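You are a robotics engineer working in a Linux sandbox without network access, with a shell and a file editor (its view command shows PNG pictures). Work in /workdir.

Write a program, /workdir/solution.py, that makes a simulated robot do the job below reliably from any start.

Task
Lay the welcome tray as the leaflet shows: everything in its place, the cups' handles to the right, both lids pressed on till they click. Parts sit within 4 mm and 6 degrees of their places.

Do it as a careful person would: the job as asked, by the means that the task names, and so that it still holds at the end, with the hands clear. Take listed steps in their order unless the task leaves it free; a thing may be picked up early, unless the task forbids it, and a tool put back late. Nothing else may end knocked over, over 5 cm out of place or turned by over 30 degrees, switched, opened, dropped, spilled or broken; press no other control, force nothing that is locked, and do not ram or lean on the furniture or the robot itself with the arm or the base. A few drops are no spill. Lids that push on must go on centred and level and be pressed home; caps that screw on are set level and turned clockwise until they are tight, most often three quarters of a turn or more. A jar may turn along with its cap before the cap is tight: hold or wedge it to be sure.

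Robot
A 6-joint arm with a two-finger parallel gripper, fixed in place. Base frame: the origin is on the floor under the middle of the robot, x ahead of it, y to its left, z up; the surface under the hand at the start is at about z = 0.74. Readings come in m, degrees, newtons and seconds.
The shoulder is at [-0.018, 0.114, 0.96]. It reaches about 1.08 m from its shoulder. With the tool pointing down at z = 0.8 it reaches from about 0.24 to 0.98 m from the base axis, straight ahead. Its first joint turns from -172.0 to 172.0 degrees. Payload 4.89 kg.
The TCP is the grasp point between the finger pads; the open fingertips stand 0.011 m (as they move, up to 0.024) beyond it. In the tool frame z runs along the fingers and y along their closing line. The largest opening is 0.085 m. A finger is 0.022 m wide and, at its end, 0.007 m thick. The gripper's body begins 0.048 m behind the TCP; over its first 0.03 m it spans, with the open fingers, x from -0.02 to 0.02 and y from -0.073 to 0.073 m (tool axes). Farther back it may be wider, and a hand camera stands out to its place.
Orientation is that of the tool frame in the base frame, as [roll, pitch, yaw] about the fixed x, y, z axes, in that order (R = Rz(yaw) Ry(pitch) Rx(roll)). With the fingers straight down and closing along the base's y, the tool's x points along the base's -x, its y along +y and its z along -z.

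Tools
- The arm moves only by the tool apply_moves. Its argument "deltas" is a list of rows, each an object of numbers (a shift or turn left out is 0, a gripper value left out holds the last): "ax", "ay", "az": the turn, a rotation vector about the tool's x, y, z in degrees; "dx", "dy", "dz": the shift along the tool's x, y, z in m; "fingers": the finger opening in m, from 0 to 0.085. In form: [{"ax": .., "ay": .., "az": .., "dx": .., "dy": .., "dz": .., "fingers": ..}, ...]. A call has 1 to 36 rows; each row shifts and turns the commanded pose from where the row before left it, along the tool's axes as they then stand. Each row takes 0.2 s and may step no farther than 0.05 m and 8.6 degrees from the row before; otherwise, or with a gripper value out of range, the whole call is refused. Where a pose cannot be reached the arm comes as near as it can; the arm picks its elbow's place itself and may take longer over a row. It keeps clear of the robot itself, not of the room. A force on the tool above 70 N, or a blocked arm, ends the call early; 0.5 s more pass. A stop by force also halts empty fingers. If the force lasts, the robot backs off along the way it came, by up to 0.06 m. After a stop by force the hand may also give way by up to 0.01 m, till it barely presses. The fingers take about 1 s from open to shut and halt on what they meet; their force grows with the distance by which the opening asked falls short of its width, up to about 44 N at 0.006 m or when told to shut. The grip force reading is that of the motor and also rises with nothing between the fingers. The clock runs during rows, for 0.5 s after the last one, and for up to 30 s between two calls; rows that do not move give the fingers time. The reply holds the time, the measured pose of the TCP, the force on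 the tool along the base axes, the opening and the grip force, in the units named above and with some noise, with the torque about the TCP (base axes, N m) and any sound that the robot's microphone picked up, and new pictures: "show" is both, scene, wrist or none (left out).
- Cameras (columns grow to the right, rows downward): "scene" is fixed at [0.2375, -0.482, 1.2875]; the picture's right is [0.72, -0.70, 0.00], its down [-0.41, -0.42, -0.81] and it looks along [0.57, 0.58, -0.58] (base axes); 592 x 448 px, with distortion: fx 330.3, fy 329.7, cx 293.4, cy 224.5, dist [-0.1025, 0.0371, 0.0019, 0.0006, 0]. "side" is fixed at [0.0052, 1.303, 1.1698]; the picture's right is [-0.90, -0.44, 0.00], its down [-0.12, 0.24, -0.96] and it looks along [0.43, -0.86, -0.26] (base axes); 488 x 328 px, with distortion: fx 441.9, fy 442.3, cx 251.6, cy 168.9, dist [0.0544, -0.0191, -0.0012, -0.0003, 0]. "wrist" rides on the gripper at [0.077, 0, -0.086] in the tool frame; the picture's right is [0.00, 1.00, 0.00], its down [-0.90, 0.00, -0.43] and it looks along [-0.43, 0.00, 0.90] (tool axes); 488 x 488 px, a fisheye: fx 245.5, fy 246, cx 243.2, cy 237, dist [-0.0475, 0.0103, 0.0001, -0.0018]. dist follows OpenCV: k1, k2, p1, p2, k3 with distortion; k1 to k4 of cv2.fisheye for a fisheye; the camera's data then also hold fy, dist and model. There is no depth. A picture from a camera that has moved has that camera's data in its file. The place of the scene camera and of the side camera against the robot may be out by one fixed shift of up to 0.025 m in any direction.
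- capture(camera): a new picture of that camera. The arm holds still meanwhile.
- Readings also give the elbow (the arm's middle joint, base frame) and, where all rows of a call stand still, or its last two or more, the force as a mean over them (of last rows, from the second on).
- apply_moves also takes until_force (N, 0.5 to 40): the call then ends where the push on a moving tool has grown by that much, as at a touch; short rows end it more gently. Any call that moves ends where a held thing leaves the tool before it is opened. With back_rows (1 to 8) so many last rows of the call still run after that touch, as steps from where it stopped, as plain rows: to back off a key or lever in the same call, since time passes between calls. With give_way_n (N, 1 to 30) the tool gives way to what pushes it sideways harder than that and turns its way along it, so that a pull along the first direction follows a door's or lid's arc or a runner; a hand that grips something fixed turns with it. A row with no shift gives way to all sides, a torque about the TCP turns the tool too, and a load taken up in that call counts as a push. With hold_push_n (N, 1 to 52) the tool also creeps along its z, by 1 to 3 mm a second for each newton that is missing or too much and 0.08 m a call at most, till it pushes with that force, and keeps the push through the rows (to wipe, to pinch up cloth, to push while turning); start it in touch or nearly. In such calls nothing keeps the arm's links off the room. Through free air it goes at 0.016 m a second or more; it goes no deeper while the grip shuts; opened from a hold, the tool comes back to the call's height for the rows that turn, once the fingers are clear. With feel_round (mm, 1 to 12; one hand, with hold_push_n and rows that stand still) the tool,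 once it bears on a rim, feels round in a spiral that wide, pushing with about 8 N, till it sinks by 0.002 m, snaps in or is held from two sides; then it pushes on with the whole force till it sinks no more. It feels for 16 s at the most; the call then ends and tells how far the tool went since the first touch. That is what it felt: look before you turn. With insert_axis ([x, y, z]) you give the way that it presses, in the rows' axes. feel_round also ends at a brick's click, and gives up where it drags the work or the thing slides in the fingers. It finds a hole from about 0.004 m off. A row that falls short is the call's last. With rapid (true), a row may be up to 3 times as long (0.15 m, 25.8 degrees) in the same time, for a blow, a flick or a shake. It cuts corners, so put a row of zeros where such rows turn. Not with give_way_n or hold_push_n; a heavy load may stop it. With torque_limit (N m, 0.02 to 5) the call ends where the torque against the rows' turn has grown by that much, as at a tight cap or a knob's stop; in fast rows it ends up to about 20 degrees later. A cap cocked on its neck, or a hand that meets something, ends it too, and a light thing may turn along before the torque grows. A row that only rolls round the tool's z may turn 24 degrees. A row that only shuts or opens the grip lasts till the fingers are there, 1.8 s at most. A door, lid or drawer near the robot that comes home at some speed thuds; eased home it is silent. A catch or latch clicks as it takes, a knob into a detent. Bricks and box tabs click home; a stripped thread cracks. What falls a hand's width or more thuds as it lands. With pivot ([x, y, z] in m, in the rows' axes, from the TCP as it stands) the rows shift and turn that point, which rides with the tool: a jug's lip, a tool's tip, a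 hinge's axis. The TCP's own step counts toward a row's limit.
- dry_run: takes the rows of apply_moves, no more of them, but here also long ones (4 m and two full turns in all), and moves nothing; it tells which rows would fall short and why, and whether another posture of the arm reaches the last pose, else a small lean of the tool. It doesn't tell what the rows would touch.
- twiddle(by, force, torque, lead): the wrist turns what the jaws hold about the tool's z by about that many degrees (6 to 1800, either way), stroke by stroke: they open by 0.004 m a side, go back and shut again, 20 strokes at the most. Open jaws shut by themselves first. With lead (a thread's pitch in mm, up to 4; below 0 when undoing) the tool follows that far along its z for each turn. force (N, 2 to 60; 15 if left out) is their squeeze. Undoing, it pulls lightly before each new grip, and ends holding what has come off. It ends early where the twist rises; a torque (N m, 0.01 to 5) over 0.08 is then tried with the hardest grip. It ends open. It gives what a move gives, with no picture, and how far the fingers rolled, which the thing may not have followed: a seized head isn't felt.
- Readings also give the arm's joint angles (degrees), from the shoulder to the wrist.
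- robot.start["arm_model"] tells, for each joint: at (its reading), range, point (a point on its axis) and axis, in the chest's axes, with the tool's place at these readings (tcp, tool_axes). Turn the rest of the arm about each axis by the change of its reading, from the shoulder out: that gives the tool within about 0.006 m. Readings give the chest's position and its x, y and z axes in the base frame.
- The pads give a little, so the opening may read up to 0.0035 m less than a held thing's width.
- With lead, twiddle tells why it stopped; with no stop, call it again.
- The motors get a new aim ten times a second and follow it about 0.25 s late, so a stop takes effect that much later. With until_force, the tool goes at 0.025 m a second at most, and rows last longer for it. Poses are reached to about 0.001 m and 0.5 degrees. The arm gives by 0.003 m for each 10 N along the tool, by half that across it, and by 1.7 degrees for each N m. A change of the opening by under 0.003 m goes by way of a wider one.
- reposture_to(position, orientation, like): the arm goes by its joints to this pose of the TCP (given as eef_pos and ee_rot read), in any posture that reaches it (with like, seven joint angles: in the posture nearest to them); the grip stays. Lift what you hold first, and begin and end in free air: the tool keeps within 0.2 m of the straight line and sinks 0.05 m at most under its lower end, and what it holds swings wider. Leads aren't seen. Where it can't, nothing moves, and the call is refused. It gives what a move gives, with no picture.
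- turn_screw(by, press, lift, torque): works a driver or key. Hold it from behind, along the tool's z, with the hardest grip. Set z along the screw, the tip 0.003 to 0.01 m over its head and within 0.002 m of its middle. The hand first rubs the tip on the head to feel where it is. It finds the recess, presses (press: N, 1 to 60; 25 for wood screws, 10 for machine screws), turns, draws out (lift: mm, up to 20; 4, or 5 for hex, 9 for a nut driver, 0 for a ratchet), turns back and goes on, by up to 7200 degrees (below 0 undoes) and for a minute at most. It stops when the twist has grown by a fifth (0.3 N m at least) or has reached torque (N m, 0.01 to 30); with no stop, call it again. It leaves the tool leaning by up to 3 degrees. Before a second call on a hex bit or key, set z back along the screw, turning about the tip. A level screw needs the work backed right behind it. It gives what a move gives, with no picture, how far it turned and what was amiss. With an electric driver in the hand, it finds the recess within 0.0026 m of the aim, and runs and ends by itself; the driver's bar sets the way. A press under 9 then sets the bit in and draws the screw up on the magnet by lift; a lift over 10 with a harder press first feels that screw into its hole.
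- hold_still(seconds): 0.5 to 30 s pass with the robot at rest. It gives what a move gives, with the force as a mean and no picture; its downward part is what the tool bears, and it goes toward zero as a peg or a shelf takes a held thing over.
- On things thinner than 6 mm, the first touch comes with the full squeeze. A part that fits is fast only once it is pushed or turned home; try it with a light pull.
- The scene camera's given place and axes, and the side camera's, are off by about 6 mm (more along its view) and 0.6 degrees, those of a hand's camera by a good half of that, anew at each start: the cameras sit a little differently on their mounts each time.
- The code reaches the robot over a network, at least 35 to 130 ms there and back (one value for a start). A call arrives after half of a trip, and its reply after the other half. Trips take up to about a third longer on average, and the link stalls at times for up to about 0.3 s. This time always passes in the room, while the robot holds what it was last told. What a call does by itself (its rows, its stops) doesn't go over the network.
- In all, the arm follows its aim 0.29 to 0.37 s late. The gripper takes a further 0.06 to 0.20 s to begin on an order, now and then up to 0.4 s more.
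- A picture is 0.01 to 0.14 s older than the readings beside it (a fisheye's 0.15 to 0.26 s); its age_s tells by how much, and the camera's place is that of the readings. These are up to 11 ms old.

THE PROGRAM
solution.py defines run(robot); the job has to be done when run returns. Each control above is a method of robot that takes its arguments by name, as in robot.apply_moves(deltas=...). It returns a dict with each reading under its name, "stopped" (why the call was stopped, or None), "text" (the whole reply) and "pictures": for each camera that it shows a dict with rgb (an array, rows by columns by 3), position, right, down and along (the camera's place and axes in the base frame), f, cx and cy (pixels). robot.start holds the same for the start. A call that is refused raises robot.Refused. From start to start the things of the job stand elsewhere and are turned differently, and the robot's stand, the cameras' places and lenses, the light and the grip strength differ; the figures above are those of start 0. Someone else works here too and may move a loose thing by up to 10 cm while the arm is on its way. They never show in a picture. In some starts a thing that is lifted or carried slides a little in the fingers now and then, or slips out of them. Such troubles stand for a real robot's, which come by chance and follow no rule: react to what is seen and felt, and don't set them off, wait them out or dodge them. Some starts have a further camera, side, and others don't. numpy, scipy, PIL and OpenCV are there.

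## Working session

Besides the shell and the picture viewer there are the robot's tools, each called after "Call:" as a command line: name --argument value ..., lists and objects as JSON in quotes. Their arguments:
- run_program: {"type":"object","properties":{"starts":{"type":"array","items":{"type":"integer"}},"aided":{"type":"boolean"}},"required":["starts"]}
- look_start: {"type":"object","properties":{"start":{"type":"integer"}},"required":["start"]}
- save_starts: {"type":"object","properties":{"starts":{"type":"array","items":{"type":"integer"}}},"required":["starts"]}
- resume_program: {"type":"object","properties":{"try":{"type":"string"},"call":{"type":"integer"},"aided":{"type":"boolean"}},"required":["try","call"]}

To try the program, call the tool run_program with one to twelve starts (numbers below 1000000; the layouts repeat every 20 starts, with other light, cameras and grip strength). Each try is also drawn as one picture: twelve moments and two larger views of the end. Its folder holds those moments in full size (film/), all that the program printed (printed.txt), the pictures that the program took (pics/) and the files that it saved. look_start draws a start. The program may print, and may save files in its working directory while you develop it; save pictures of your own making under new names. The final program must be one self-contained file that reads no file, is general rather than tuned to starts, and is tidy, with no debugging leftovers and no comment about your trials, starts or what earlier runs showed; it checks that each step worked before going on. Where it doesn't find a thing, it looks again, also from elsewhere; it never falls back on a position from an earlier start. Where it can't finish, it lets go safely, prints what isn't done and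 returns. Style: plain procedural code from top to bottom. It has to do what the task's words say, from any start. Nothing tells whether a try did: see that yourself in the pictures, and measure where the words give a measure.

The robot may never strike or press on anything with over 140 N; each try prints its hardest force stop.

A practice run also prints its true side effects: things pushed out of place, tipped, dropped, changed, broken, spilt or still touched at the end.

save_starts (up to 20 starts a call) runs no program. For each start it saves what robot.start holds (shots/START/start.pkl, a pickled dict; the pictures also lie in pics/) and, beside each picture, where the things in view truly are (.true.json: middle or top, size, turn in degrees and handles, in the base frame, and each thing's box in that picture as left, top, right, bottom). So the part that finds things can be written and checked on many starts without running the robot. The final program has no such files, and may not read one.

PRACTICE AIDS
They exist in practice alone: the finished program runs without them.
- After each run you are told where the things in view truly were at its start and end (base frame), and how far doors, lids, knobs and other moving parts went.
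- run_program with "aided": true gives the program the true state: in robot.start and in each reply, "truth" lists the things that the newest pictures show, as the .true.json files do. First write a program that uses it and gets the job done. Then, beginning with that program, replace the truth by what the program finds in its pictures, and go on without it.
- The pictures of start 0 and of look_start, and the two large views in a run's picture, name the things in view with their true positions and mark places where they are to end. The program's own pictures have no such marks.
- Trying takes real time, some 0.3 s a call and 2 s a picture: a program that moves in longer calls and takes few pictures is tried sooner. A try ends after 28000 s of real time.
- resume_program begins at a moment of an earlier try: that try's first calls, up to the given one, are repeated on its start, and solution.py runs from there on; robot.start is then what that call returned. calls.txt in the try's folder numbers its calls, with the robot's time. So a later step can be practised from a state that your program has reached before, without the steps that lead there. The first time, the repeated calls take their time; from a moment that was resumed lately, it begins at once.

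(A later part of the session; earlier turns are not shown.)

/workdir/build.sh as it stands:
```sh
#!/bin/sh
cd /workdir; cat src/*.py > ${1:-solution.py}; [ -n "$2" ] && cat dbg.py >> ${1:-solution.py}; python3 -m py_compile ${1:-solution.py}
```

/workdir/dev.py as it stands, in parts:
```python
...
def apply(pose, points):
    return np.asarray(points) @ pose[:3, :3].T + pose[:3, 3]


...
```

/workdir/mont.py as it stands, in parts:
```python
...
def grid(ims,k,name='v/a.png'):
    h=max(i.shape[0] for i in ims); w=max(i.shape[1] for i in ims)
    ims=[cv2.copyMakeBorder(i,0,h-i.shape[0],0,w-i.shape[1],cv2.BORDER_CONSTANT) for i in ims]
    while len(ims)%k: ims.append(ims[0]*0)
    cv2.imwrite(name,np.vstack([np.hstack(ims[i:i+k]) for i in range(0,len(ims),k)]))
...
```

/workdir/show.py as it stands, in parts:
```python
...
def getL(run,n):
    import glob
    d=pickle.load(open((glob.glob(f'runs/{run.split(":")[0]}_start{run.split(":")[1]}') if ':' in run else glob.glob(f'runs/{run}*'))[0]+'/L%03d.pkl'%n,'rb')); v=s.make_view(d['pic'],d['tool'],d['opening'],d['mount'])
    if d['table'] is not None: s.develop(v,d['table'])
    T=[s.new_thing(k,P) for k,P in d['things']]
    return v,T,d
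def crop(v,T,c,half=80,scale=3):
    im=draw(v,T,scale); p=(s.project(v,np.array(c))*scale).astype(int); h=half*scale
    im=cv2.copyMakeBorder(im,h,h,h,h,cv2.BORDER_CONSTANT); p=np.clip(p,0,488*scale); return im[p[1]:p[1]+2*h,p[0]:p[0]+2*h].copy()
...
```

Call:
run_program --starts '[5,8,9,10,11,12,13,14,15,16]'

```text
start 5: the program ran to its end; ended at 1077 s after 606 calls; force stops 0; side effects: none; picture: runs/014_start5/film.png
truly, at the start (base frame, m): walnut tray middle [0.631, 0.153, 0.753], turned -92.0 degrees; tea rack middle [0.752, 0.484, 0.758], turned -176.0 degrees; divider middle [0.619, 0.559, 0.771], turned -90.0 degrees; divider middle [0.619, 0.511, 0.771], turned -90.0 degrees; red tea pack middle [0.541, 0.566, 0.776], turned 1.0 degrees; green tea pack middle [0.886, 0.573, 0.776], turned 178.0 degrees; yellow tea pack middle [0.583, 0.454, 0.776], turned 151.0 degrees; brown coffee canister middle [0.739, -0.267, 0.77], turned 143.0 degrees; white sugar canister middle [0.545, -0.34, 0.77], turned 157.0 degrees; teal cup middle [0.795, -0.115, 0.776], turned -73.0 degrees; wood-handled spoon middle [0.582, -0.198, 0.754], turned -90.0 degrees; teal cup middle [0.931, -0.227, 0.776], turned -134.0 degrees; wood-handled spoon middle [0.582, -0.242, 0.754], turned -90.0 degrees; milk portion middle [0.851, 0.641, 0.754], turned 83.0 degrees; milk portion middle [0.824, 0.381, 0.754], turned -85.0 degrees; milk portion middle [0.647, 0.389, 0.754], turned 86.0 degrees
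truly, at the end (base frame, m): walnut tray middle [0.635, 0.153, 0.753], turned -93.0 degrees; tea rack middle [0.73, 0.238, 0.766], turned 87.0 degrees; divider middle [0.728, 0.213, 0.779], turned -93.0 degrees; divider middle [0.73, 0.263, 0.779], turned -93.0 degrees; red tea pack middle [0.732, 0.287, 0.788], turned 87.0 degrees; green tea pack middle [0.73, 0.24, 0.788], turned -92.0 degrees; yellow tea pack middle [0.728, 0.188, 0.788], turned 177.0 degrees; brown coffee canister middle [0.722, 0.1, 0.778], turned 170.0 degrees; white sugar canister middle [0.719, 0.014, 0.778], turned -176.0 degrees; teal cup middle [0.564, 0.278, 0.784], turned -95.0 degrees; wood-handled spoon middle [0.566, 0.196, 0.766], turned -93.0 degrees; teal cup middle [0.558, 0.103, 0.784], turned -93.0 degrees; wood-handled spoon middle [0.561, 0.017, 0.766], turned -93.0 degrees; milk portion middle [0.645, 0.019, 0.762], turned 51.0 degrees; milk portion middle [0.654, 0.197, 0.762], turned -88.0 degrees; milk portion middle [0.657, 0.287, 0.762], turned 69.0 degrees
rack: something has shifted
rack: the hand touched something
rack: something has shifted
The tray is laid.

start 8: the program ran to its end; ended at 795 s after 467 calls; force stops 0; side effects: none; picture: runs/014_start8/film.png
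truly, at the start (base frame, m): walnut tray middle [0.524, 0.1, 0.753], turned -90.0 degrees; tea rack middle [0.591, 0.37, 0.758], turned -174.0 degrees; divider middle [0.469, 0.509, 0.771], turned -90.0 degrees; divider middle [0.469, 0.461, 0.771], turned -90.0 degrees; red tea pack middle [0.697, 0.45, 0.776], turned 112.0 degrees; green tea pack middle [0.468, 0.343, 0.776], turned -2.0 degrees; yellow tea pack middle [0.788, 0.528, 0.776], turned 141.0 degrees; brown coffee canister middle [0.595, -0.321, 0.77], turned 47.0 degrees; white sugar canister middle [0.555, -0.162, 0.77], turned -90.0 degrees; teal cup middle [0.638, -0.163, 0.776], turned -69.0 degrees; wood-handled spoon middle [0.447, -0.248, 0.754], turned -93.0 degrees; teal cup middle [0.808, -0.256, 0.776], turned -39.0 degrees; wood-handled spoon middle [0.432, -0.292, 0.754], turned -90.0 degrees; milk portion middle [0.47, 0.419, 0.754], turned -13.0 degrees; milk portion middle [0.322, 0.297, 0.754], turned 54.0 degrees; milk portion middle [0.384, 0.394, 0.754], turned -129.0 degrees
truly, at the end (base frame, m): walnut tray middle [0.526, 0.1, 0.753], turned -90.0 degrees; tea rack middle [0.617, 0.188, 0.766], turned -90.0 degrees; divider middle [0.617, 0.163, 0.779], turned -91.0 degrees; divider middle [0.618, 0.214, 0.779], turned -91.0 degrees; red tea pack middle [0.618, 0.239, 0.788], turned 180.0 degrees; green tea pack middle [0.616, 0.189, 0.788], turned 89.0 degrees; yellow tea pack middle [0.616, 0.138, 0.788], turned 180.0 degrees; brown coffee canister middle [0.616, 0.05, 0.778], turned 77.0 degrees; white sugar canister middle [0.616, -0.036, 0.778], turned -75.0 degrees; teal cup middle [0.452, 0.221, 0.784], turned -92.0 degrees; wood-handled spoon middle [0.46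, 0.141, 0.766], turned -90.0 degrees; teal cup middle [0.45, 0.047, 0.784], turned -92.0 degrees; wood-handled spoon middle [0.457, -0.04, 0.766], turned -90.0 degrees; milk portion middle [0.542, 0.055, 0.762], turned -118.0 degrees; milk portion middle [0.544, 0.236, 0.762], turned 39.0 degrees; milk portion middle [0.543, 0.144, 0.762], turned -159.0 degrees
sugar canister: something has shifted
The tray is laid.

start 9: the program ran to its end; ended at 763 s after 414 calls; force stops 0; side effects: none; picture: runs/014_start9/film.png
truly, at the start (base frame, m): walnut tray middle [0.678, 0.0, 0.753], turned 179.0 degrees; tea rack middle [0.709, 0.389, 0.758], turned -98.0 degrees; divider middle [0.619, 0.459, 0.771], turned -90.0 degrees; divider middle [0.619, 0.411, 0.771], turned -90.0 degrees; red tea pack middle [0.967, 0.309, 0.776], turned -52.0 degrees; green tea pack middle [0.831, 0.348, 0.776], turned 163.0 degrees; yellow tea pack middle [0.756, 0.241, 0.776], turned 125.0 degrees; brown coffee canister middle [0.721, -0.204, 0.77], turned 64.0 degrees; white sugar canister middle [0.635, -0.42, 0.77], turned -31.0 degrees; teal cup middle [0.821, -0.228, 0.776], turned -155.0 degrees; wood-handled spoon middle [0.582, -0.298, 0.754], turned -90.0 degrees; teal cup middle [0.801, -0.379, 0.776], turned -11.0 degrees; wood-handled spoon middle [0.582, -0.342, 0.754], turned -90.0 degrees; milk portion middle [0.516, 0.516, 0.754], turned -173.0 degrees; milk portion middle [0.653, 0.221, 0.754], turned -9.0 degrees; milk portion middle [0.701, 0.56, 0.754], turned 29.0 degrees
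truly, at the end (base frame, m): walnut tray middle [0.678, 0.0, 0.753], turned 179.0 degrees; tea rack middle [0.762, -0.091, 0.766], turned 179.0 degrees; divider middle [0.738, -0.09, 0.779], turned 179.0 degrees; divider middle [0.787, -0.092, 0.779], turned 179.0 degrees; red tea pack middle [0.812, -0.091, 0.788], turned -91.0 degrees; green tea pack middle [0.763, -0.092, 0.788], turned 179.0 degrees; yellow tea pack middle [0.712, -0.089, 0.788], turned 89.0 degrees; brown coffee canister middle [0.626, -0.089, 0.778], turned 78.0 degrees; white sugar canister middle [0.541, -0.086, 0.778], turned -17.0 degrees; teal cup middle [0.8, 0.073, 0.784], turned 178.0 degrees; wood-handled spoon middle [0.718, 0.065, 0.766], turned 179.0 degrees; teal cup middle [0.625, 0.075, 0.784], turned 179.0 degrees; wood-handled spoon middle [0.539, 0.069, 0.766], turned 178.0 degrees; milk portion middle [0.632, -0.015, 0.762], turned 111.0 degrees; milk portion middle [0.722, -0.018, 0.762], turned -85.0 degrees; milk portion middle [0.543, -0.015, 0.762], turned -47.0 degrees
The tray is laid.

start 10: the program ran to its end; ended at 813 s after 442 calls; force stops 0; side effects: none; picture: runs/014_start10/film.png
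truly, at the start (base frame, m): walnut tray middle [0.624, 0.15, 0.753], turned -90.0 degrees; tea rack middle [0.669, 0.649, 0.758], turned 102.0 degrees; divider middle [0.569, 0.559, 0.771], turned -90.0 degrees; divider middle [0.569, 0.511, 0.771], turned -90.0 degrees; red tea pack middle [0.808, 0.6, 0.776], turned 163.0 degrees; green tea pack middle [0.528, 0.391, 0.776], turned -116.0 degrees; yellow tea pack middle [0.954, 0.465, 0.776], turned -93.0 degrees; brown coffee canister middle [0.721, -0.184, 0.77], turned -174.0 degrees; white sugar canister middle [0.487, -0.362, 0.77], turned 74.0 degrees; teal cup middle [0.82, -0.164, 0.776], turned 77.0 degrees; wood-handled spoon middle [0.532, -0.198, 0.754], turned -90.0 degrees; teal cup middle [0.587, -0.325, 0.776], turned 171.0 degrees; wood-handled spoon middle [0.532, -0.242, 0.754], turned -90.0 degrees; milk portion middle [0.813, 0.45, 0.754], turned -45.0 degrees; milk portion middle [0.668, 0.42, 0.754], turned -1.0 degrees; milk portion middle [0.678, 0.507, 0.754], turned -91.0 degrees
truly, at the end (base frame, m): walnut tray middle [0.624, 0.15, 0.753], turned -90.0 degrees; tea rack middle [0.715, 0.239, 0.766], turned 90.0 degrees; divider middle [0.716, 0.214, 0.779], turned -90.0 degrees; divider middle [0.715, 0.264, 0.779], turned -90.0 degrees; red tea pack middle [0.715, 0.289, 0.788], turned -180.0 degrees; green tea pack middle [0.716, 0.24, 0.788], turned -90.0 degrees; yellow tea pack middle [0.714, 0.188, 0.788], turned 0.0 degrees; brown coffee canister middle [0.714, 0.099, 0.778], turned -144.0 degrees; white sugar canister middle [0.714, 0.015, 0.778], turned -131.0 degrees; teal cup middle [0.549, 0.097, 0.784], turned -90.0 degrees; wood-handled spoon middle [0.557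, 0.189, 0.766], turned -90.0 degrees; teal cup middle [0.55, 0.271, 0.784], turned -90.0 degrees; wood-handled spoon middle [0.558, 0.011, 0.766], turned -90.0 degrees; milk portion middle [0.641, 0.016, 0.762], turned -74.0 degrees; milk portion middle [0.642, 0.195, 0.762], turned -32.0 degrees; milk portion middle [0.64, 0.106, 0.762], turned -121.0 degrees
sugar canister: it slipped out of the fingers
The tray is laid.

start 11: the program ran to its end; ended at 1817 s after 960 calls; force stops 0; side effects: none; picture: runs/014_start11/film.png
truly, at the start (base frame, m): walnut tray middle [0.553, 0.074, 0.753], turned -100.0 degrees; tea rack middle [0.676, 0.595, 0.758], turned -5.0 degrees; divider middle [0.469, 0.459, 0.771], turned -90.0 degrees; divider middle [0.469, 0.411, 0.771], turned -90.0 degrees; red tea pack middle [0.617, 0.357, 0.776], turned -109.0 degrees; green tea pack middle [0.454, 0.557, 0.776], turned 78.0 degrees; yellow tea pack middle [0.401, 0.346, 0.776], turned -74.0 degrees; brown coffee canister middle [0.503, -0.48, 0.77], turned -109.0 degrees; white sugar canister middle [0.674, -0.186, 0.77], turned -94.0 degrees; teal cup middle [0.781, -0.238, 0.776], turned 152.0 degrees; wood-handled spoon middle [0.432, -0.298, 0.754], turned -90.0 degrees; teal cup middle [0.669, -0.395, 0.776], turned 163.0 degrees; wood-handled spoon middle [0.432, -0.342, 0.754], turned -90.0 degrees; milk portion middle [0.634, 0.47, 0.754], turned 139.0 degrees; milk portion middle [0.369, 0.484, 0.754], turned 25.0 degrees; milk portion middle [0.527, 0.509, 0.754], turned 64.0 degrees
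truly, at the end (base frame, m): walnut tray middle [0.569, 0.068, 0.753], turned -104.0 degrees; tea rack middle [0.677, 0.131, 0.766], turned 77.0 degrees; divider middle [0.672, 0.106, 0.779], turned -103.0 degrees; divider middle [0.682, 0.155, 0.779], turned -103.0 degrees; red tea pack middle [0.689, 0.18, 0.788], turned -13.0 degrees; green tea pack middle [0.677, 0.131, 0.788], turned 76.0 degrees; yellow tea pack middle [0.665, 0.082, 0.788], turned -14.0 degrees; brown coffee canister middle [0.645, -0.001, 0.778], turned -63.0 degrees; white sugar canister middle [0.623, -0.085, 0.778], turned -93.0 degrees; teal cup middle [0.483, 0.035, 0.784], turned -104.0 degrees; wood-handled spoon middle [0.515, 0.122, 0.766], turned -104.0 degrees; teal cup middle [0.524, 0.205, 0.784], turned -104.0 degrees; wood-handled spoon middle [0.471, -0.051, 0.766], turned -104.0 degrees; milk portion middle [0.553, -0.067, 0.762], turned 80.0 degrees; milk portion middle [0.596, 0.109, 0.762], turned -18.0 degrees; milk portion middle [0.575, 0.021, 0.762], turned 20.0 degrees
rack: something has shifted
rack: it did not go in
rack: something has shifted
rack: it did not go in
rack: it did not go in
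rack: it did not go in
rack: it did not go in
The tray is laid.

start 12: the program ran to its end; ended at 746 s after 405 calls; force stops 0; side effects: none; picture: runs/014_start12/film.png
truly, at the start (base frame, m): walnut tray middle [0.619, 0.111, 0.753], turned -96.0 degrees; tea rack middle [0.608, 0.432, 0.758], turned -86.0 degrees; divider middle [0.519, 0.509, 0.771], turned -90.0 degrees; divider middle [0.519, 0.461, 0.771], turned -90.0 degrees; red tea pack middle [0.449, 0.482, 0.776], turned 180.0 degrees; green tea pack middle [0.717, 0.396, 0.776], turned -63.0 degrees; yellow tea pack middle [0.834, 0.496, 0.776], turned 154.0 degrees; brown coffee canister middle [0.821, -0.171, 0.77], turned 14.0 degrees; white sugar canister middle [0.474, -0.372, 0.77], turned 175.0 degrees; teal cup middle [0.666, -0.228, 0.776], turned -54.0 degrees; wood-handled spoon middle [0.482, -0.248, 0.754], turned -90.0 degrees; teal cup middle [0.639, -0.383, 0.776], turned 27.0 degrees; wood-handled spoon middle [0.482, -0.292, 0.754], turned -90.0 degrees; milk portion middle [0.722, 0.482, 0.754], turned 87.0 degrees; milk portion middle [0.406, 0.285, 0.754], turned -147.0 degrees; milk portion middle [0.439, 0.382, 0.754], turned 164.0 degrees
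truly, at the end (base frame, m): walnut tray middle [0.619, 0.111, 0.753], turned -96.0 degrees; tea rack middle [0.717, 0.191, 0.766], turned -95.0 degrees; divider middle [0.715, 0.166, 0.779], turned -94.0 degrees; divider middle [0.719, 0.217, 0.779], turned -95.0 degrees; red tea pack middle [0.722, 0.241, 0.788], turned -95.0 degrees; green tea pack middle [0.717, 0.191, 0.788], turned -5.0 degrees; yellow tea pack middle [0.713, 0.141, 0.788], turned 175.0 degrees; brown coffee canister middle [0.703, 0.053, 0.778], turned 36.0 degrees; white sugar canister middle [0.695, -0.031, 0.778], turned -145.0 degrees; teal cup middle [0.556, 0.239, 0.784], turned -96.0 degrees; wood-handled spoon middle [0.556, 0.157, 0.766], turned -95.0 degrees; teal cup middle [0.538, 0.065, 0.784], turned -96.0 degrees; wood-handled spoon middle [0.538, -0.021, 0.766], turned -96.0 degrees; milk portion middle [0.622, -0.024, 0.762], turned 36.0 degrees; milk portion middle [0.648, 0.245, 0.762], turned -153.0 degrees; milk portion middle [0.639, 0.154, 0.762], turned 144.0 degrees
The tray is laid.

start 13: the program ran to its end; ended at 746 s after 425 calls; force stops 0; side effects: none; picture: runs/014_start13/film.png
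truly, at the start (base frame, m): walnut tray middle [0.524, 0.05, 0.753], turned -90.0 degrees; tea rack middle [0.584, 0.424, 0.758], turned 88.0 degrees; divider middle [0.469, 0.459, 0.771], turned -90.0 degrees; divider middle [0.469, 0.411, 0.771], turned -90.0 degrees; red tea pack middle [0.41, 0.313, 0.776], turned -121.0 degrees; green tea pack middle [0.797, 0.209, 0.776], turned 114.0 degrees; yellow tea pack middle [0.782, 0.379, 0.776], turned -51.0 degrees; brown coffee canister middle [0.342, -0.093, 0.77], turned -10.0 degrees; white sugar canister middle [0.568, -0.28, 0.77], turned -87.0 degrees; teal cup middle [0.659, -0.259, 0.776], turned 113.0 degrees; wood-handled spoon middle [0.432, -0.298, 0.754], turned -90.0 degrees; teal cup middle [0.622, -0.407, 0.776], turned 2.0 degrees; wood-handled spoon middle [0.432, -0.342, 0.754], turned -90.0 degrees; milk portion middle [0.574, 0.589, 0.754], turned 140.0 degrees; milk portion middle [0.367, 0.459, 0.754], turned 153.0 degrees; milk portion middle [0.672, 0.467, 0.754], turned -167.0 degrees
truly, at the end (base frame, m): walnut tray middle [0.524, 0.05, 0.753], turned -90.0 degrees; tea rack middle [0.613, 0.138, 0.766], turned 90.0 degrees; divider middle [0.613, 0.113, 0.779], turned -89.0 degrees; divider middle [0.612, 0.163, 0.779], turned -90.0 degrees; red tea pack middle [0.614, 0.188, 0.788], turned -90.0 degrees; green tea pack middle [0.614, 0.138, 0.788], turned 180.0 degrees; yellow tea pack middle [0.613, 0.088, 0.788], turned 180.0 degrees; brown coffee canister middle [0.614, 0.0, 0.778], turned 20.0 degrees; white sugar canister middle [0.615, -0.085, 0.778], turned -57.0 degrees; teal cup middle [0.449, 0.171, 0.784], turned -91.0 degrees; wood-handled spoon middle [0.458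, 0.089, 0.766], turned -90.0 degrees; teal cup middle [0.449, -0.004, 0.784], turned -91.0 degrees; wood-handled spoon middle [0.458, -0.09, 0.766], turned -90.0 degrees; milk portion middle [0.54, -0.084, 0.762], turned 65.0 degrees; milk portion middle [0.541, 0.185, 0.762], turned 108.0 degrees; milk portion middle [0.542, 0.006, 0.762], turned 148.0 degrees
The tray is laid.

start 14: the program ran to its end; ended at 1574 s after 772 calls; force stops 0; side effects: none; picture: runs/014_start14/film.png
truly, at the start (base frame, m): walnut tray middle [0.588, 0.14, 0.753], turned -94.0 degrees; tea rack middle [0.671, 0.434, 0.758], turned 174.0 degrees; divider middle [0.519, 0.559, 0.771], turned -90.0 degrees; divider middle [0.519, 0.511, 0.771], turned -90.0 degrees; red tea pack middle [0.716, 0.527, 0.776], turned -171.0 degrees; green tea pack middle [0.604, 0.586, 0.776], turned -36.0 degrees; yellow tea pack middle [0.646, 0.677, 0.776], turned -145.0 degrees; brown coffee canister middle [0.846, -0.142, 0.77], turned 172.0 degrees; white sugar canister middle [0.598, -0.125, 0.77], turned 178.0 degrees; teal cup middle [0.707, -0.138, 0.776], turned -70.0 degrees; wood-handled spoon middle [0.482, -0.198, 0.754], turned -90.0 degrees; teal cup middle [0.637, -0.291, 0.776], turned 58.0 degrees; wood-handled spoon middle [0.482, -0.242, 0.754], turned -90.0 degrees; milk portion middle [0.4, 0.112, 0.754], turned 4.0 degrees; milk portion middle [0.446, 0.604, 0.754], turned -103.0 degrees; milk portion middle [0.428, 0.481, 0.754], turned 34.0 degrees
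truly, at the end (base frame, m): walnut tray middle [0.588, 0.14, 0.753], turned -94.0 degrees; tea rack middle [0.683, 0.222, 0.766], turned -94.0 degrees; divider middle [0.683, 0.197, 0.797], turned -93.0 degrees; divider middle [0.686, 0.247, 0.795], turned -94.0 degrees; red tea pack middle [0.685, 0.27, 0.788], turned -94.0 degrees; green tea pack middle [0.684, 0.223, 0.788], turned -4.0 degrees; yellow tea pack middle [0.68, 0.174, 0.788], turned -95.0 degrees; brown coffee canister middle [0.674, 0.084, 0.778], turned -161.0 degrees; white sugar canister middle [0.668, -0.001, 0.778], turned -171.0 degrees; teal cup middle [0.509, 0.091, 0.784], turned -95.0 degrees; wood-handled spoon middle [0.483, -0.199, 0.756], turned 137.0 degrees; teal cup middle [0.523, 0.266, 0.784], turned -94.0 degrees; wood-handled spoon middle [0.482, -0.242, 0.754], turned -90.0 degrees; milk portion middle [0.614, 0.273, 0.762], turned 15.0 degrees; milk portion middle [0.595, 0.004, 0.762], turned -167.0 degrees; milk portion middle [0.608, 0.183, 0.762], turned -1.0 degrees
 take hold of it
spoon: there is no room to take hold of it
spoon: there is no room to take hold of it
spoon: something has shifted
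spoon: there is no room to take hold of it
spoon: there is no room to take hold of it
spoon: there is no room to take hold of it
spoon: there is no room to take hold of it
spoon: there is no room to take hold of it
divider: there is no room to take hold of it
divider: there is no room to take hold of it
divider: there is no room to take hold of it
divider: there is no room to take hold of it
divider: there is no room to take hold of it
divider: there is no room to take hold of it
divider: there is no room to take hold of it
divider: there is no room to take hold of it
divider: there is no room to take hold of it
divider: there is no room to take hold of it
divider: there is no room to take hold of it
divider: there is no room to take hold of it
spoon: there is no room to take hold of it
spoon: there is no room to take hold of it
spoon: there is no room to take hold of it
spoon: there is no room to take hold of it
spoon: there is no room to take hold of it
spoon: there is no room to take hold of it
spoon: there is no room to take hold of it
spoon: there is no room to take hold of it
spoon: there is no room to take hold of it
spoon: there is no room to take hold of it
spoon: there is no room to take hold of it
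spoon: there is no room to take hold of it
divider: there is no room to take hold of it
divider: there is no room to take hold of it
divider: there is no room to take hold of it
divider: there is no room to take hold of it
divider: there is no room to take hold of it
divider: there is no room to take hold of it
divider: there is no room to take hold of it
divider: there is no room to take hold of it
divider: there is no room to take hold of it
divider: there is no room to take hold of it
divider: there is no room to take hold of it
divider: there is no room to take hold of it
spoon: there is no room to take hold of it
spoon: there is no room to take hold of it
spoon: there is no room to take hold of it
spoon: there is no room to take hold of it
spoon: there is no room to take hold of it
spoon: there is no room to take hold of it
spoon: there is no room to take hold of it
spoon: there is no room to take hold of it
spoon: there is no room to take hold of it
spoon: there is no room to take hold of it
spoon: there is no room to take hold of it
spoon: there is no room to take hold of it
Not done: divider, divider, spoon, spoon

start 15: the program ran to its end; ended at 1324 s after 676 calls; force stops 0; side effects: none; picture: runs/014_start15/film.png
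truly, at the start (base frame, m): walnut tray middle [0.572, 0.156, 0.753], turned 81.0 degrees; tea rack middle [0.624, 0.512, 0.758], turned -83.0 degrees; divider middle [0.519, 0.559, 0.771], turned -90.0 degrees; divider middle [0.519, 0.511, 0.771], turned -90.0 degrees; red tea pack middle [0.425, 0.453, 0.776], turned 69.0 degrees; green tea pack middle [0.516, 0.43, 0.776], turned 179.0 degrees; yellow tea pack middle [0.732, 0.452, 0.776], turned -146.0 degrees; brown coffee canister middle [0.632, -0.286, 0.77], turned -116.0 degrees; white sugar canister middle [0.676, -0.109, 0.77], turned 11.0 degrees; teal cup middle [0.769, -0.144, 0.776], turned -4.0 degrees; wood-handled spoon middle [0.482, -0.198, 0.754], turned -90.0 degrees; teal cup middle [0.761, -0.308, 0.776], turned -144.0 degrees; wood-handled spoon middle [0.482, -0.242, 0.754], turned -90.0 degrees; milk portion middle [0.834, 0.585, 0.754], turned -42.0 degrees; milk portion middle [0.548, 0.641, 0.754], turned 12.0 degrees; milk portion middle [0.434, 0.557, 0.754], turned 10.0 degrees
truly, at the end (base frame, m): walnut tray middle [0.566, 0.156, 0.753], turned 80.0 degrees; tea rack middle [0.462, 0.085, 0.77], turned -100.0 degrees; divider middle [0.519, 0.559, 0.771], turned -90.0 degrees; divider middle [0.519, 0.511, 0.771], turned -90.0 degrees; red tea pack middle [0.425, 0.453, 0.776], turned 69.0 degrees; green tea pack middle [0.516, 0.43, 0.776], turned 179.0 degrees; yellow tea pack middle [0.732, 0.452, 0.776], turned -146.0 degrees; brown coffee canister middle [0.483, 0.22, 0.782], turned -57.0 degrees; white sugar canister middle [0.502, 0.304, 0.778], turned 46.0 degrees; teal cup middle [0.619, 0.024, 0.784], turned 81.0 degrees; wood-handled spoon middle [0.628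, 0.105, 0.766], turned 80.0 degrees; teal cup middle [0.65, 0.196, 0.784], turned 81.0 degrees; wood-handled spoon middle [0.657, 0.282, 0.766], turned 81.0 degrees; milk portion middle [0.572, 0.292, 0.762], turned -67.0 degrees; milk portion middle [0.557, 0.203, 0.762], turned -29.0 degrees; milk portion middle [0.526, 0.027, 0.762], turned -44.0 degrees
rack: something has shifted
rack: something has shifted
rack: something has shifted
rack: something has shifted
rack: something has shifted
lid: it did not go in
lid: it did not go in
lid: it did not go in
Giving up: it did not go in
Not done: rack, divider, divider, red pack, green pack, yellow pack, lid

start 16: the program ran to its end; ended at 752 s after 413 calls; force stops 0; side effects: none; picture: runs/014_start16/film.png
truly, at the start (base frame, m): walnut tray middle [0.603, 0.092, 0.753], turned -88.0 degrees; tea rack middle [0.655, 0.431, 0.758], turned 108.0 degrees; divider middle [0.519, 0.509, 0.771], turned -90.0 degrees; divider middle [0.519, 0.461, 0.771], turned -90.0 degrees; red tea pack middle [0.876, 0.426, 0.776], turned -155.0 degrees; green tea pack middle [0.786, 0.4, 0.776], turned 139.0 degrees; yellow tea pack middle [0.707, 0.589, 0.776], turned -35.0 degrees; brown coffee canister middle [0.791, -0.156, 0.77], turned 106.0 degrees; white sugar canister middle [0.47, -0.398, 0.77], turned -13.0 degrees; teal cup middle [0.612, -0.198, 0.776], turned -74.0 degrees; wood-handled spoon middle [0.482, -0.248, 0.754], turned -90.0 degrees; teal cup middle [0.656, -0.361, 0.776], turned -9.0 degrees; wood-handled spoon middle [0.482, -0.292, 0.754], turned -90.0 degrees; milk portion middle [0.407, 0.164, 0.754], turned -7.0 degrees; milk portion middle [0.463, 0.608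, 0.754], turned 142.0 degrees; milk portion middle [0.541, 0.389, 0.754], turned -29.0 degrees
truly, at the end (base frame, m): walnut tray middle [0.603, 0.092, 0.753], turned -88.0 degrees; tea rack middle [0.69, 0.182, 0.766], turned 92.0 degrees; divider middle [0.691, 0.158, 0.779], turned -88.0 degrees; divider middle [0.69, 0.207, 0.779], turned -88.0 degrees; red tea pack middle [0.689, 0.231, 0.788], turned -88.0 degrees; green tea pack middle [0.691, 0.183, 0.788], turned -179.0 degrees; yellow tea pack middle [0.692, 0.134, 0.788], turned -178.0 degrees; brown coffee canister middle [0.695, 0.045, 0.778], turned 108.0 degrees; white sugar canister middle [0.697, -0.042, 0.778], turned 34.0 degrees; teal cup middle [0.524, 0.209, 0.784], turned -88.0 degrees; wood-handled spoon middle [0.536, 0.129, 0.766], turned -88.0 degrees; teal cup middle [0.53, 0.035, 0.784], turned -88.0 degrees; wood-handled spoon middle [0.541, -0.05, 0.766], turned -88.0 degrees; milk portion middle [0.616, 0.227, 0.762], turned 10.0 degrees; milk portion middle [0.624, -0.043, 0.762], turned 85.0 degrees; milk portion middle [0.621, 0.047, 0.762], turned -71.0 degrees
The tray is laid.
```

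```bash
cd /workdir; for s in 5 11; do echo == $s; awk '/STEP divider/{exit} {print}' runs/014_start$s/log.txt | cut -c1-200 | head -70; done
```

```text
== 5
stock #29 tr78 le73 re76 gr83 ye84 cu79 cu77 co79 su85 mi87 mi82 mi84 mi77 ra76 li75 li72 di76 sp80 di0 di0 sp0 sp0 [-1.4, 1.8, 0.5] [0.3, -0.1, -0.1]
STEP rack #29 t66
  plan cost 0.2 lean 0 rolls 22 -79 at [0.0, 0.0, 41.2] open 0.074 from [752.0, 484.0, 740.0]
  L12 locate  rack 0.69 [6.4, -0.1, -0.0] [-0.0, -0.0, 0.0] at [758.4, 484.3, 740.0]
!! rack: something has shifted
STEP rack #38 t104
  plan cost 0.2 lean 0 rolls 22 -79 at [0.0, 0.0, 41.2] open 0.074 from [758.4, 484.3, 740.0]
  L14 locate  rack 0.67 [-0.4, 0.2, 0.0] [0.0, 0.0, 0.0] at [758.0, 484.5, 740.0]
    #46 t117 [0.7574, 0.4846, 0.7807] F [0.3, -0.5, 0.1] op 0.058 39.2 |  
  L16 tray 0.75 [-0.5, -0.5, 0.0] [-0.0, 0.0, -0.1]
  L16 in hand 0.57>0.57 
    #55 t131 [0.7236, 0.2377, 0.7973] F [0.7, -0.4, -0.2] op 0.058 39.7 | touch 
  home False off seat [0.2, 0.1, 8.6]
  L17 tray 0.76 [-0.1, -0.3, 0.0] [-0.0, 0.0, 0.1]
  L17 in hand 0.57>0.57 
    #61 t138 [0.7231, 0.2379, 0.7964] F [0.0, 0.2, 0.3] op 0.058 40.0 | touch 
  home False off seat [0.1, 0.1, 7.7]
    #62 t146 [0.7214, 0.2349, 0.7932] F [0.3, -0.1, -0.2] op 0.058 39.9 | stopped in row 30: it sank and bears again, or is held from two sides; the commanded pose is now the measured one 
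    FEEL [0.7214, 0.2349, 0.7932] stopped in row 30: it sank and bears again, or is held from two sides; the commanded pose is now the measured one
  home True off seat [-1.6, -2.9, 4.5]
  L18 tray 0.74 [0.4, -0.1, 0.0] [-0.0, 0.0, -0.0]
  L18 locate  rack 0.71 [-2.7, -5.7, -0.0] [0.0, 0.0, 0.5] at [728.4, 235.7, 748.0]
  inspect False [2.3, 5.8, -0.0] [0.0, 0.0, -179.5]
STEP rack #67 t152
  plan cost 1.1 lean 0 rolls -80 -79 at [0.0, 0.0, 41.2] open 0.074 from [728.4, 235.7, 748.0]
  L19 locate  rack 0.69 [-0.2, -0.2, -0.0] [0.0, 0.0, -0.0] at [728.6, 235.5, 748.0]
    #75 t165 [0.7264, 0.2361, 0.7896] F [-6.7, 1.1, 1.5] op 0.0579 40.2 |  
  L21 tray 0.75 [-0.3, 1.7, 0.0] [-0.0, 0.0, -0.3]
  L21 in hand 0.54>0.54 
    #84 t175 [0.7249, 0.2379, 0.7926] F [1.6, -0.5, -1.3] op 0.0579 40.4 | touch 
  home True off seat [0.8, -0.4, 3.0]
  L22 tray 0.74 [0.0, 0.4, 0.0] [-0.0, -0.0, -0.0]
  L22 locate  rack 0.71 [-0.6, -6.0, -0.0] [0.0, 0.0, 0.4] at [730.9, 237.1, 748.0]
  inspect False [0.5, 5.6, -0.0] [0.0, 0.0, -179.6]
STEP rack #89 t180
  plan cost 1.1 lean 0 rolls -80 -79 at [0.0, 0.0, 41.2] open 0.074 from [730.9, 237.1, 748.0]
  L23 locate  rack 0.69 [-0.1, -0.2, -0.0] [-0.0, 0.0, -0.1] at [731.1, 237.0, 748.0]
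    #97 t194 [0.7278, 0.2373, 0.7898] F [-6.3, 0.9, 3.3] op 0.0582 39.8 |  
  L25 tray 0.75 [-0.0, 0.7, 0.0] [-0.0, 0.0, -0.2]
  L25 in hand 0.47>0.55 SLID [-1.8, -0.6, -4.7] [-0.3, 2.9, -0.1]
    #106 t204 [0.7242, 0.2371, 0.7944] F [0.4, 0.3, 1.0] op 0.0582 39.9 | touch 
  home True off seat [-0.0, 0.0, -0.1]
  L26 tray 0.73 [0.1, 0.1, 0.0] [-0.0, -0.0, -0.0]
  L26 locate  rack 0.67 [-0.2, -5.3, 0.0] [0.0, -0.0, 0.2] at [731.7, 237.0, 748.0]
  inspect False [0.0, 5.2, 0.0] [-0.0, 0.0, -179.8]
STEP rack #111 t209
  plan cost 1.1 lean 0 rolls -79 -79 at [0.0, 0.0, 41.2] open 0.074 from [731.7, 237.0, 748.0]
  L27 locate  rack 0.69 [0.4, -1.0, 0.0] [0.0, -0.0, 0.3] at [732.7, 237.4, 748.0]
    #116 t218 [0.733, 0.2379, 0.8074] F [-0.3, 0.8, 0.3] op 0.0745 0.5 | touch 
!! rack: the hand touched something
STEP rack #120 t225
  plan cost 1.3 lean 0 rolls 101 -79 at [0.0, 0.0, 41.2] open 0.074 from [732.7, 237.4, 748.0]
  L29 locate  rack 0.66 [-6.9, 1.3, 0.0] [-0.0, 0.0, -0.2] at [731.2, 230.5, 748.0]
!! rack: something has shifted
STEP coffee canister #129 t240
  plan cost 0.0 lean 0 rolls -2 -1 at [0.0, 0.0, 49.1] open 0.064 from [739.6, -267.3, 740.0]
  L31 locate  coffee canister 0.72 [0.2, -0.0, 0.0] [-0.0, 0.0, -0.0] at [739.8, -267.3, 740.0]
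    #136 t256 [0.7397, -0.2672, 0.7897] F [-0.7, 0.4, 2.7] op 0.0476 39.8 |  
  L33 tray 0.82 [0.4, -0.3, 0.0] [0.0, -0.0, 0.5]
  L33 in hand 0.82>0.82 
    #145 t271 [0.7209, 0.0993, 0.7976] F [0.3, 0.0, 0.2] op 0.0476 40.2 | touch 
  home True off seat [0.2, -0.2, -0.1]
  L34 tray 0.82 [-0.4, 0.5, 0.0] [0.0, -0.0, -0.3]
  L34 locate  coffee canister 0.82 [0.0, -0.1, 0.0] [-0.0, -0.0, 0.0] at [720.9, 99.8, 748.0]
  inspect True [0.0, -0.2, -0.0] [-0.0, 0.0, 0.3]
STEP sugar canister #150 t277
  plan cost 0.0 lean 0 rolls -3 7 at [0.0, 0.0, 49.1] open 0.064 from [545.3, -339.5, 740.0]
  L35 locate  sugar canister 0.84 [0.3, -0.1, 0.0] [-0.0, -0.0, -0.0] at [545.6, -339.6, 740.0]
    #157 t292 [0.5458, -0.3399, 0.7896] F [0.0, -0.2, 1.1] op 0.048 40.3 |  
  L37 tray 0.82 [0.5, -0.4, -0.0] [-0.0, -0.0, 0.2]
== 11
stock #29 tr70 le74 re87 gr84 ye77 cu75 cu73 co80 su79 mi90 mi86 mi83 mi85 ra75 li80 li76 di69 sp75 di0 di0 sp0 sp0 [1.4, -1.7, -8.7] [-0.1, 0.2, 0.0]
STEP rack #29 t65
  plan cost 0.2 lean 0 rolls 40 -79 at [0.0, 0.0, 41.2] open 0.074 from [676.0, 594.5, 740.0]
  L12 locate  rack 0.62 [-0.2, 0.1, -0.0] [0.0, 0.0, -0.0] at [676.2, 594.4, 740.0]
    #37 t104 [0.6759, 0.594, 0.7813] F [0.2, 0.3, 0.2] op 0.058 38.9 |  
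  L14 tray 0.75 [-0.2, -0.3, 0.0] [-0.0, 0.0, 0.0]
  L14 in hand 0.62>0.62 
    #46 t121 [0.657, 0.1444, 0.7893] F [0.3, -0.2, 0.4] op 0.058 38.5 | touch 
  home True off seat [0.0, 0.1, -0.1]
  L15 tray 0.75 [0.3, -0.2, 0.0] [-0.0, 0.0, 0.0]
  L15 locate  rack 0.64 [0.2, 5.9, -0.0] [-0.0, -0.0, 0.3] at [662.6, 143.6, 748.0]
  inspect False [-0.1, 6.1, -0.0] [0.0, -0.0, 0.3]
STEP rack #51 t128
  plan cost 1.1 lean 0 rolls -79 -79 at [0.0, 0.0, 41.2] open 0.074 from [662.6, 143.6, 748.0]
  L16 locate  rack 0.67 [-0.0, 0.3, 0.0] [-0.0, 0.0, 0.0] at [662.9, 143.6, 748.0]
    #59 t141 [0.6606, 0.1449, 0.7906] F [-6.4, 2.7, 4.2] op 0.0585 39.0 |  
  L18 tray 0.75 [-0.4, 2.0, 0.0] [-0.0, 0.0, -0.3]
  L18 in hand 0.44>0.55 SLID [-0.2, 0.6, -11.9] [0.3, -0.9, -0.2]
    #68 t153 [0.6555, 0.1445, 0.8004] F [0.3, 0.1, -0.1] op 0.0585 39.2 | touch 
  home True off seat [-1.0, 0.0, -2.1]
  L19 tray 0.74 [0.2, -0.1, 0.0] [-0.0, 0.0, -0.1]
  L19 locate  rack 0.61 [0.6, 5.5, 0.0] [-0.0, 0.0, 0.6] at [664.3, 142.6, 748.0]
  inspect False [0.3, 5.4, -0.0] [0.0, -0.0, 0.7]
STEP rack #73 t159
  plan cost 1.1 lean 0 rolls -79 -79 at [0.0, 0.0, 41.2] open 0.074 from [664.3, 142.6, 748.0]
  L20 locate  rack 0.63 [0.1, 0.1, 0.0] [-0.0, 0.0, 0.0] at [664.3, 142.4, 748.0]
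    #81 t172 [0.6632, 0.1431, 0.7884] F [-5.8, 0.7, 1.6] op 0.0597 33.2 |  
  L22 tray 0.76 [-0.5, 0.7, 0.0] [-0.0, 0.0, -0.1]
  L22 in hand 0.46>0.46 
    #90 t184 [0.6593, 0.1447, 0.7912] F [0.2, -0.5, 0.6] op 0.0597 33.1 | touch 
  home True off seat [-0.0, 0.4, 2.8]
  L23 tray 0.75 [0.2, 0.1, 0.0] [-0.0, 0.0, 0.0]
  L23 locate  rack 0.61 [-0.8, 6.7, 0.0] [-0.0, 0.0, 0.3] at [666.7, 143.6, 748.0]
  inspect False [-1.0, 6.6, -0.0] [0.0, -0.0, 0.2]
STEP rack #95 t190
  plan cost 1.1 lean 0 rolls -79 -78 at [0.0, 0.0, 41.2] open 0.074 from [666.7, 143.6, 748.0]
  L24 locate  rack 0.61 [0.4, -0.2, 0.0] [-0.0, 0.0, -0.1] at [666.3, 143.2, 748.0]
    #103 t203 [0.6647, 0.1438, 0.789] F [-4.7, -0.1, 0.4] op 0.0582 39.4 |  
  L26 tray 0.74 [0.0, 1.4, 0.0] [-0.0, 0.0, -0.3]
  L26 in hand 0.50>0.50 
    #112 t215 [0.6613, 0.1436, 0.7945] F [-1.0, -0.5, 1.2] op 0.0582 39.3 | touch 
  home True off seat [-0.3, 0.5, 5.5]
  L27 tray 0.75 [-0.0, 0.4, 0.0] [-0.0, 0.0, -0.0]
  L27 locate  rack 0.59 [0.2, 7.0, 0.0] [-0.0, -0.0, 0.1] at [668.5, 141.5, 748.0]
  inspect False [0.2, 6.6, -0.0] [0.0, -0.0, 0.1]
STEP rack #117 t222
  plan cost 1.1 lean 0 rolls -78 -78 at [0.0, 0.0, 41.2] open 0.074 from [668.5, 141.5, 748.0]
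  L28 locate  rack 0.59 [-0.2, -0.2, 0.0] [-0.0, 0.0, -0.1] at [668.4, 141.7, 748.0]
    #125 t234 [0.6659, 0.1427, 0.7887] F [-4.5, 0.7, 0.6] op 0.0596 32.1 |  
  L30 tray 0.74 [0.0, 0.2, 0.0] [-0.0, 0.0, -0.0]
  L30 in hand 0.41>0.49 SLID [-1.4, -0.2, -1.7] [0.1, 1.6, -0.2]
    #134 t246 [0.6611, 0.1431, 0.7946] F [1.1, 0.0, -0.2] op 0.0596 39.3 | touch 
  home True off seat [0.2, 0.1, 4.2]
  L31 tray 0.75 [-0.3, -0.2, 0.0] [-0.0, 0.0, -0.1]
  L31 locate  rack 0.63 [-1.1, 6.6, 0.0] [0.0, 0.0, -1.1] at [669.0, 142.6, 748.0]
  inspect False [-1.0, 6.6, -0.0] [0.0, 0.0, -1.0]
STEP rack #139 t253
  plan cost 1.1 lean 0 rolls -77 -78 at [0.0, 0.0, 41.2] open 0.074 from [669.0, 142.6, 748.0]
  L32 locate  rack 0.61 [0.2, -0.5, 0.0] [0.0, 0.0, -0.2] at [668.5, 142.6, 748.0]
    #146 t265 [0.6662, 0.1431, 0.789] F [-7.0, -1.8, 1.7] op 0.058 39.0 |  
  L34 tray 0.75 [-0.0, 2.2, 0.0] [-0.0, 0.0, -0.2]
  L34 in hand 0.50>0.50 
    #155 t277 [0.6633, 0.1425, 0.797] F [-0.5, -0.2, -0.1] op 0.058 39.2 | touch 
  home False off seat [0.4, 0.2, 8.0]
  L35 tray 0.75 [0.2, 0.2, 0.0] [-0.0, 0.0, -0.1]
  L35 in hand 0.50>0.57 SLID [1.7, 1.1, -6.2] [0.2, -2.3, -0.3]
    #161 t285 [0.6619, 0.1426, 0.7931] F [1.0, 1.2, 0.0] op 0.058 39.0 | touch 
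  home True off seat [-0.3, 0.7, -2.1]
  L36 tray 0.76 [-0.2, -0.1, 0.0] [-0.0, 0.0, -0.1]
  L36 locate  rack 0.58 [0.6, 6.2, 0.0] [0.0, 0.0, -0.5] at [671.0, 139.9, 748.0]
```

```bash
cd /workdir; cat show.py; cat t18.py; grep -n "locate  rack\|locate (by) rack" runs/014_start{8,9,10,12,13,14,15,16}/log.txt | cut -c1-160 | head -50
```

```text
import dev as s, numpy as np, pickle, cv2, sys
from mont import grid
from t_cal import draw
def getL(run,n):
    import glob
    d=pickle.load(open((glob.glob(f'runs/{run.split(":")[0]}_start{run.split(":")[1]}') if ':' in run else glob.glob(f'runs/{run}*'))[0]+'/L%03d.pkl'%n,'rb')); v=s.make_view(d['pic'],d['tool'],d['opening'],d['mount'])
    if d['table'] is not None: s.develop(v,d['table'])
    T=[s.new_thing(k,P) for k,P in d['things']]
    return v,T,d
def crop(v,T,c,half=80,scale=3):
    im=draw(v,T,scale); p=(s.project(v,np.array(c))*scale).astype(int); h=half*scale
    im=cv2.copyMakeBorder(im,h,h,h,h,cv2.BORDER_CONSTANT); p=np.clip(p,0,488*scale); return im[p[1]:p[1]+2*h,p[0]:p[0]+2*h].copy()
if __name__=='__main__':
    ims=[]
    for a in sys.argv[2:]:
        v,T,d=getL(sys.argv[1],int(a.rstrip('zr')))
        im=crop(v,T,s.apply(d['tool'],[0,0,.04])) if 'z' in a else draw(v,[] if 'r' in a else T,1)[:400].copy()
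        cv2.putText(im,a,(5,15),0,.5,(0,0,255)); ims.append(im)
    grid(ims,3)
from show import *
ims=[]
for run,n in [a.split(',') for a in sys.argv[1:]]:
    v,T,d=getL(run,int(n)); c=s.apply(d['tool'],[0.01,0,.03]) if d['tool'][2,3]<.84 else s.apply(d['tool'],[0.0,0,.09])
    im=crop(v,T,c,75,4)[:, 120:-120].copy(); cv2.putText(im,run+' '+n,(5,15),0,.5,(0,0,255)); ims.append(im)
grid(ims,4)
runs/014_start8/log.txt:4:  L12 locate  rack 0.59 [0.1, 0.1, -0.0] [0.0, 0.0, 0.0] at [591.2, 370.0, 740.0]
runs/014_start8/log.txt:11:  L15 locate  rack 0.67 [-0.3, -5.4, -0.0] [0.0, 0.0, 0.1] at [619.4, 187.8, 748.0]
runs/014_start8/log.txt:15:  L16 locate  rack 0.67 [-0.1, -0.1, 0.0] [-0.0, 0.0, -0.0] at [619.5, 187.8, 748.0]
runs/014_start8/log.txt:22:  L19 locate  rack 0.68 [-0.2, -0.6, -0.0] [-0.0, 0.0, -0.2] at [616.9, 187.6, 748.0]
runs/014_start9/log.txt:4:  L12 locate  rack 0.65 [-0.1, -0.1, -0.0] [0.0, 0.0, -0.0] at [708.7, 388.8, 740.0]
runs/014_start9/log.txt:11:  L15 locate  rack 0.70 [-1.4, 0.5, 0.0] [-0.0, 0.0, 0.3] at [762.6, -90.8, 748.0]
runs/014_start10/log.txt:4:  L12 locate  rack 0.63 [0.2, 0.1, -0.0] [-0.0, 0.0, -0.1] at [669.2, 649.7, 740.0]
runs/014_start10/log.txt:11:  L15 locate  rack 0.62 [-0.2, -0.3, -0.0] [-0.0, 0.0, -0.2] at [713.8, 237.9, 748.0]
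runs/014_start12/log.txt:4:  L12 locate  rack 0.65 [0.3, 0.3, -0.0] [0.0, 0.0, -0.1] at [607.9, 432.0, 740.0]
runs/014_start12/log.txt:11:  L15 locate  rack 0.69 [-0.2, -0.4, 0.0] [0.0, 0.0, 0.1] at [716.6, 190.5, 748.0]
runs/014_start13/log.txt:4:  L12 locate  rack 0.68 [0.2, -0.2, -0.0] [-0.0, 0.0, -0.1] at [584.1, 424.1, 740.0]
runs/014_start13/log.txt:11:  L15 locate  rack 0.60 [0.3, 0.8, -0.0] [-0.0, 0.0, 0.1] at [612.9, 138.6, 748.0]
runs/014_start14/log.txt:4:  L12 locate  rack 0.64 [-0.1, -0.1, -0.0] [-0.0, -0.0, -0.1] at [671.5, 434.0, 740.0]
runs/014_start14/log.txt:11:  L15 locate  rack 0.69 [1.1, -0.5, 0.0] [0.0, -0.0, 0.1] at [683.5, 220.1, 748.0]
runs/014_start15/log.txt:4:  L12 locate  rack 0.65 [0.4, -5.8, -0.0] [0.0, -0.0, -0.2] at [629.9, 513.1, 740.0]
runs/014_start15/log.txt:8:  L14 locate  rack 0.67 [0.3, -0.0, -0.0] [-0.0, 0.0, -0.0] at [629.8, 513.4, 740.0]
runs/014_start15/log.txt:15:  L17 locate  rack 0.68 [0.6, 6.8, -0.0] [-0.0, 0.0, -0.3] at [462.8, 84.4, 748.0]
runs/014_start15/log.txt:19:  L18 locate  rack 0.69 [-0.0, 0.0, -0.0] [-0.0, 0.0, -0.3] at [462.7, 84.4, 748.0]
runs/014_start15/log.txt:26:  L21 locate  rack 0.59 [5.7, 4.1, 0.0] [-0.0, -0.0, -0.1] at [462.1, 90.4, 748.0]
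runs/014_start15/log.txt:30:  L22 locate  rack 0.62 [-2.1, 0.6, 0.0] [0.0, -0.0, -0.0] at [461.2, 88.4, 748.0]
runs/014_start15/log.txt:37:  L25 locate  rack 0.59 [-1.3, 3.6, 0.0] [0.0, -0.0, 0.0] at [460.2, 84.1, 748.0]
runs/014_start15/log.txt:41:  L26 locate  rack 0.51 [7.7, -5.7, 0.0] [-0.0, -0.0, -0.7] at [467.1, 90.8, 748.0]
runs/014_start15/log.txt:45:  L28 locate  rack 0.58 [-1.9, 5.6, 0.0] [0.0, -0.0, 0.6] at [461.3, 90.0, 748.0]
runs/014_start15/log.txt:197:  L82 locate  rack 0.51 [-6.0, -5.6, -0.0] [-0.0, -0.0, -0.7] at [465.8, 83.1, 748.0]
runs/014_start15/log.txt:201:  L84 locate  rack 0.60 [0.0, -4.4, -0.0] [0.0, -0.0, 1.4] at [470.1, 82.3, 748.0]
runs/014_start15/log.txt:208:  L87 locate  rack 0.67 [-0.2, 7.1, -0.0] [-0.0, 0.0, -0.3] at [457.7, 86.3, 748.0]
runs/014_start15/log.txt:212:  L88 locate  rack 0.70 [0.4, 0.4, -0.0] [-0.0, 0.0, -0.4] at [457.3, 86.8, 748.0]
runs/014_start15/log.txt:219:  L91 locate  rack 0.60 [-2.8, 2.7, 0.0] [-0.0, 0.0, -1.8] at [459.1, 83.1, 748.0]
runs/014_start15/log.txt:223:  L92 locate  rack 0.52 [8.6, -3.9, 0.0] [-0.0, -0.0, -0.1] at [464.6, 90.7, 748.0]
runs/014_start15/log.txt:227:  L94 locate  rack 0.52 [-1.6, -0.0, 0.0] [-0.0, -0.0, -0.7] at [464.3, 89.1, 748.0]
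runs/014_start15/log.txt:234:  L97 locate  rack 0.59 [2.6, 5.8, 0.0] [-0.0, -0.0, -0.2] at [456.6, 89.8, 748.0]
runs/014_start15/log.txt:238:  L98 locate  rack 0.63 [-1.0, 0.9, 0.0] [-0.0, -0.0, -0.2] at [455.5, 88.9, 748.0]
runs/014_start15/log.txt:245:  L101 locate  rack 0.64 [-0.6, 6.2, 0.0] [-0.0, -0.0, -0.3] at [455.7, 86.5, 748.0]
runs/014_start16/log.txt:4:  L12 locate  rack 0.64 [0.3, -0.1, -0.0] [0.0, 0.0, -0.2] at [654.8, 431.4, 740.0]
runs/014_start16/log.txt:11:  L15 locate  rack 0.69 [-0.0, -0.2, -0.0] [-0.0, 0.0, 0.2] at [690.1, 182.3, 748.0]
```

```bash
cd /workdir; export OMP_NUM_THREADS=1 OPENBLAS_NUM_THREADS=1; ./build.sh dev.py; cat > t23.py <<'E'
from show import *
ims=[]
for run,n in [('014:5',12),('014:11',15),('014:15',12)]:
    v,T,d=getL(run,n); r=[t for t in T if t['kind']=='rack']
    c=s.apply(r[0]['pose'],[0,0,.03])
    ims+= [crop(v,[],c,110,3)[120:-120],crop(v,r,c,110,3)[120:-120]]
grid(ims,2)
E
python3 t23.py
```

```text
(no output)
```

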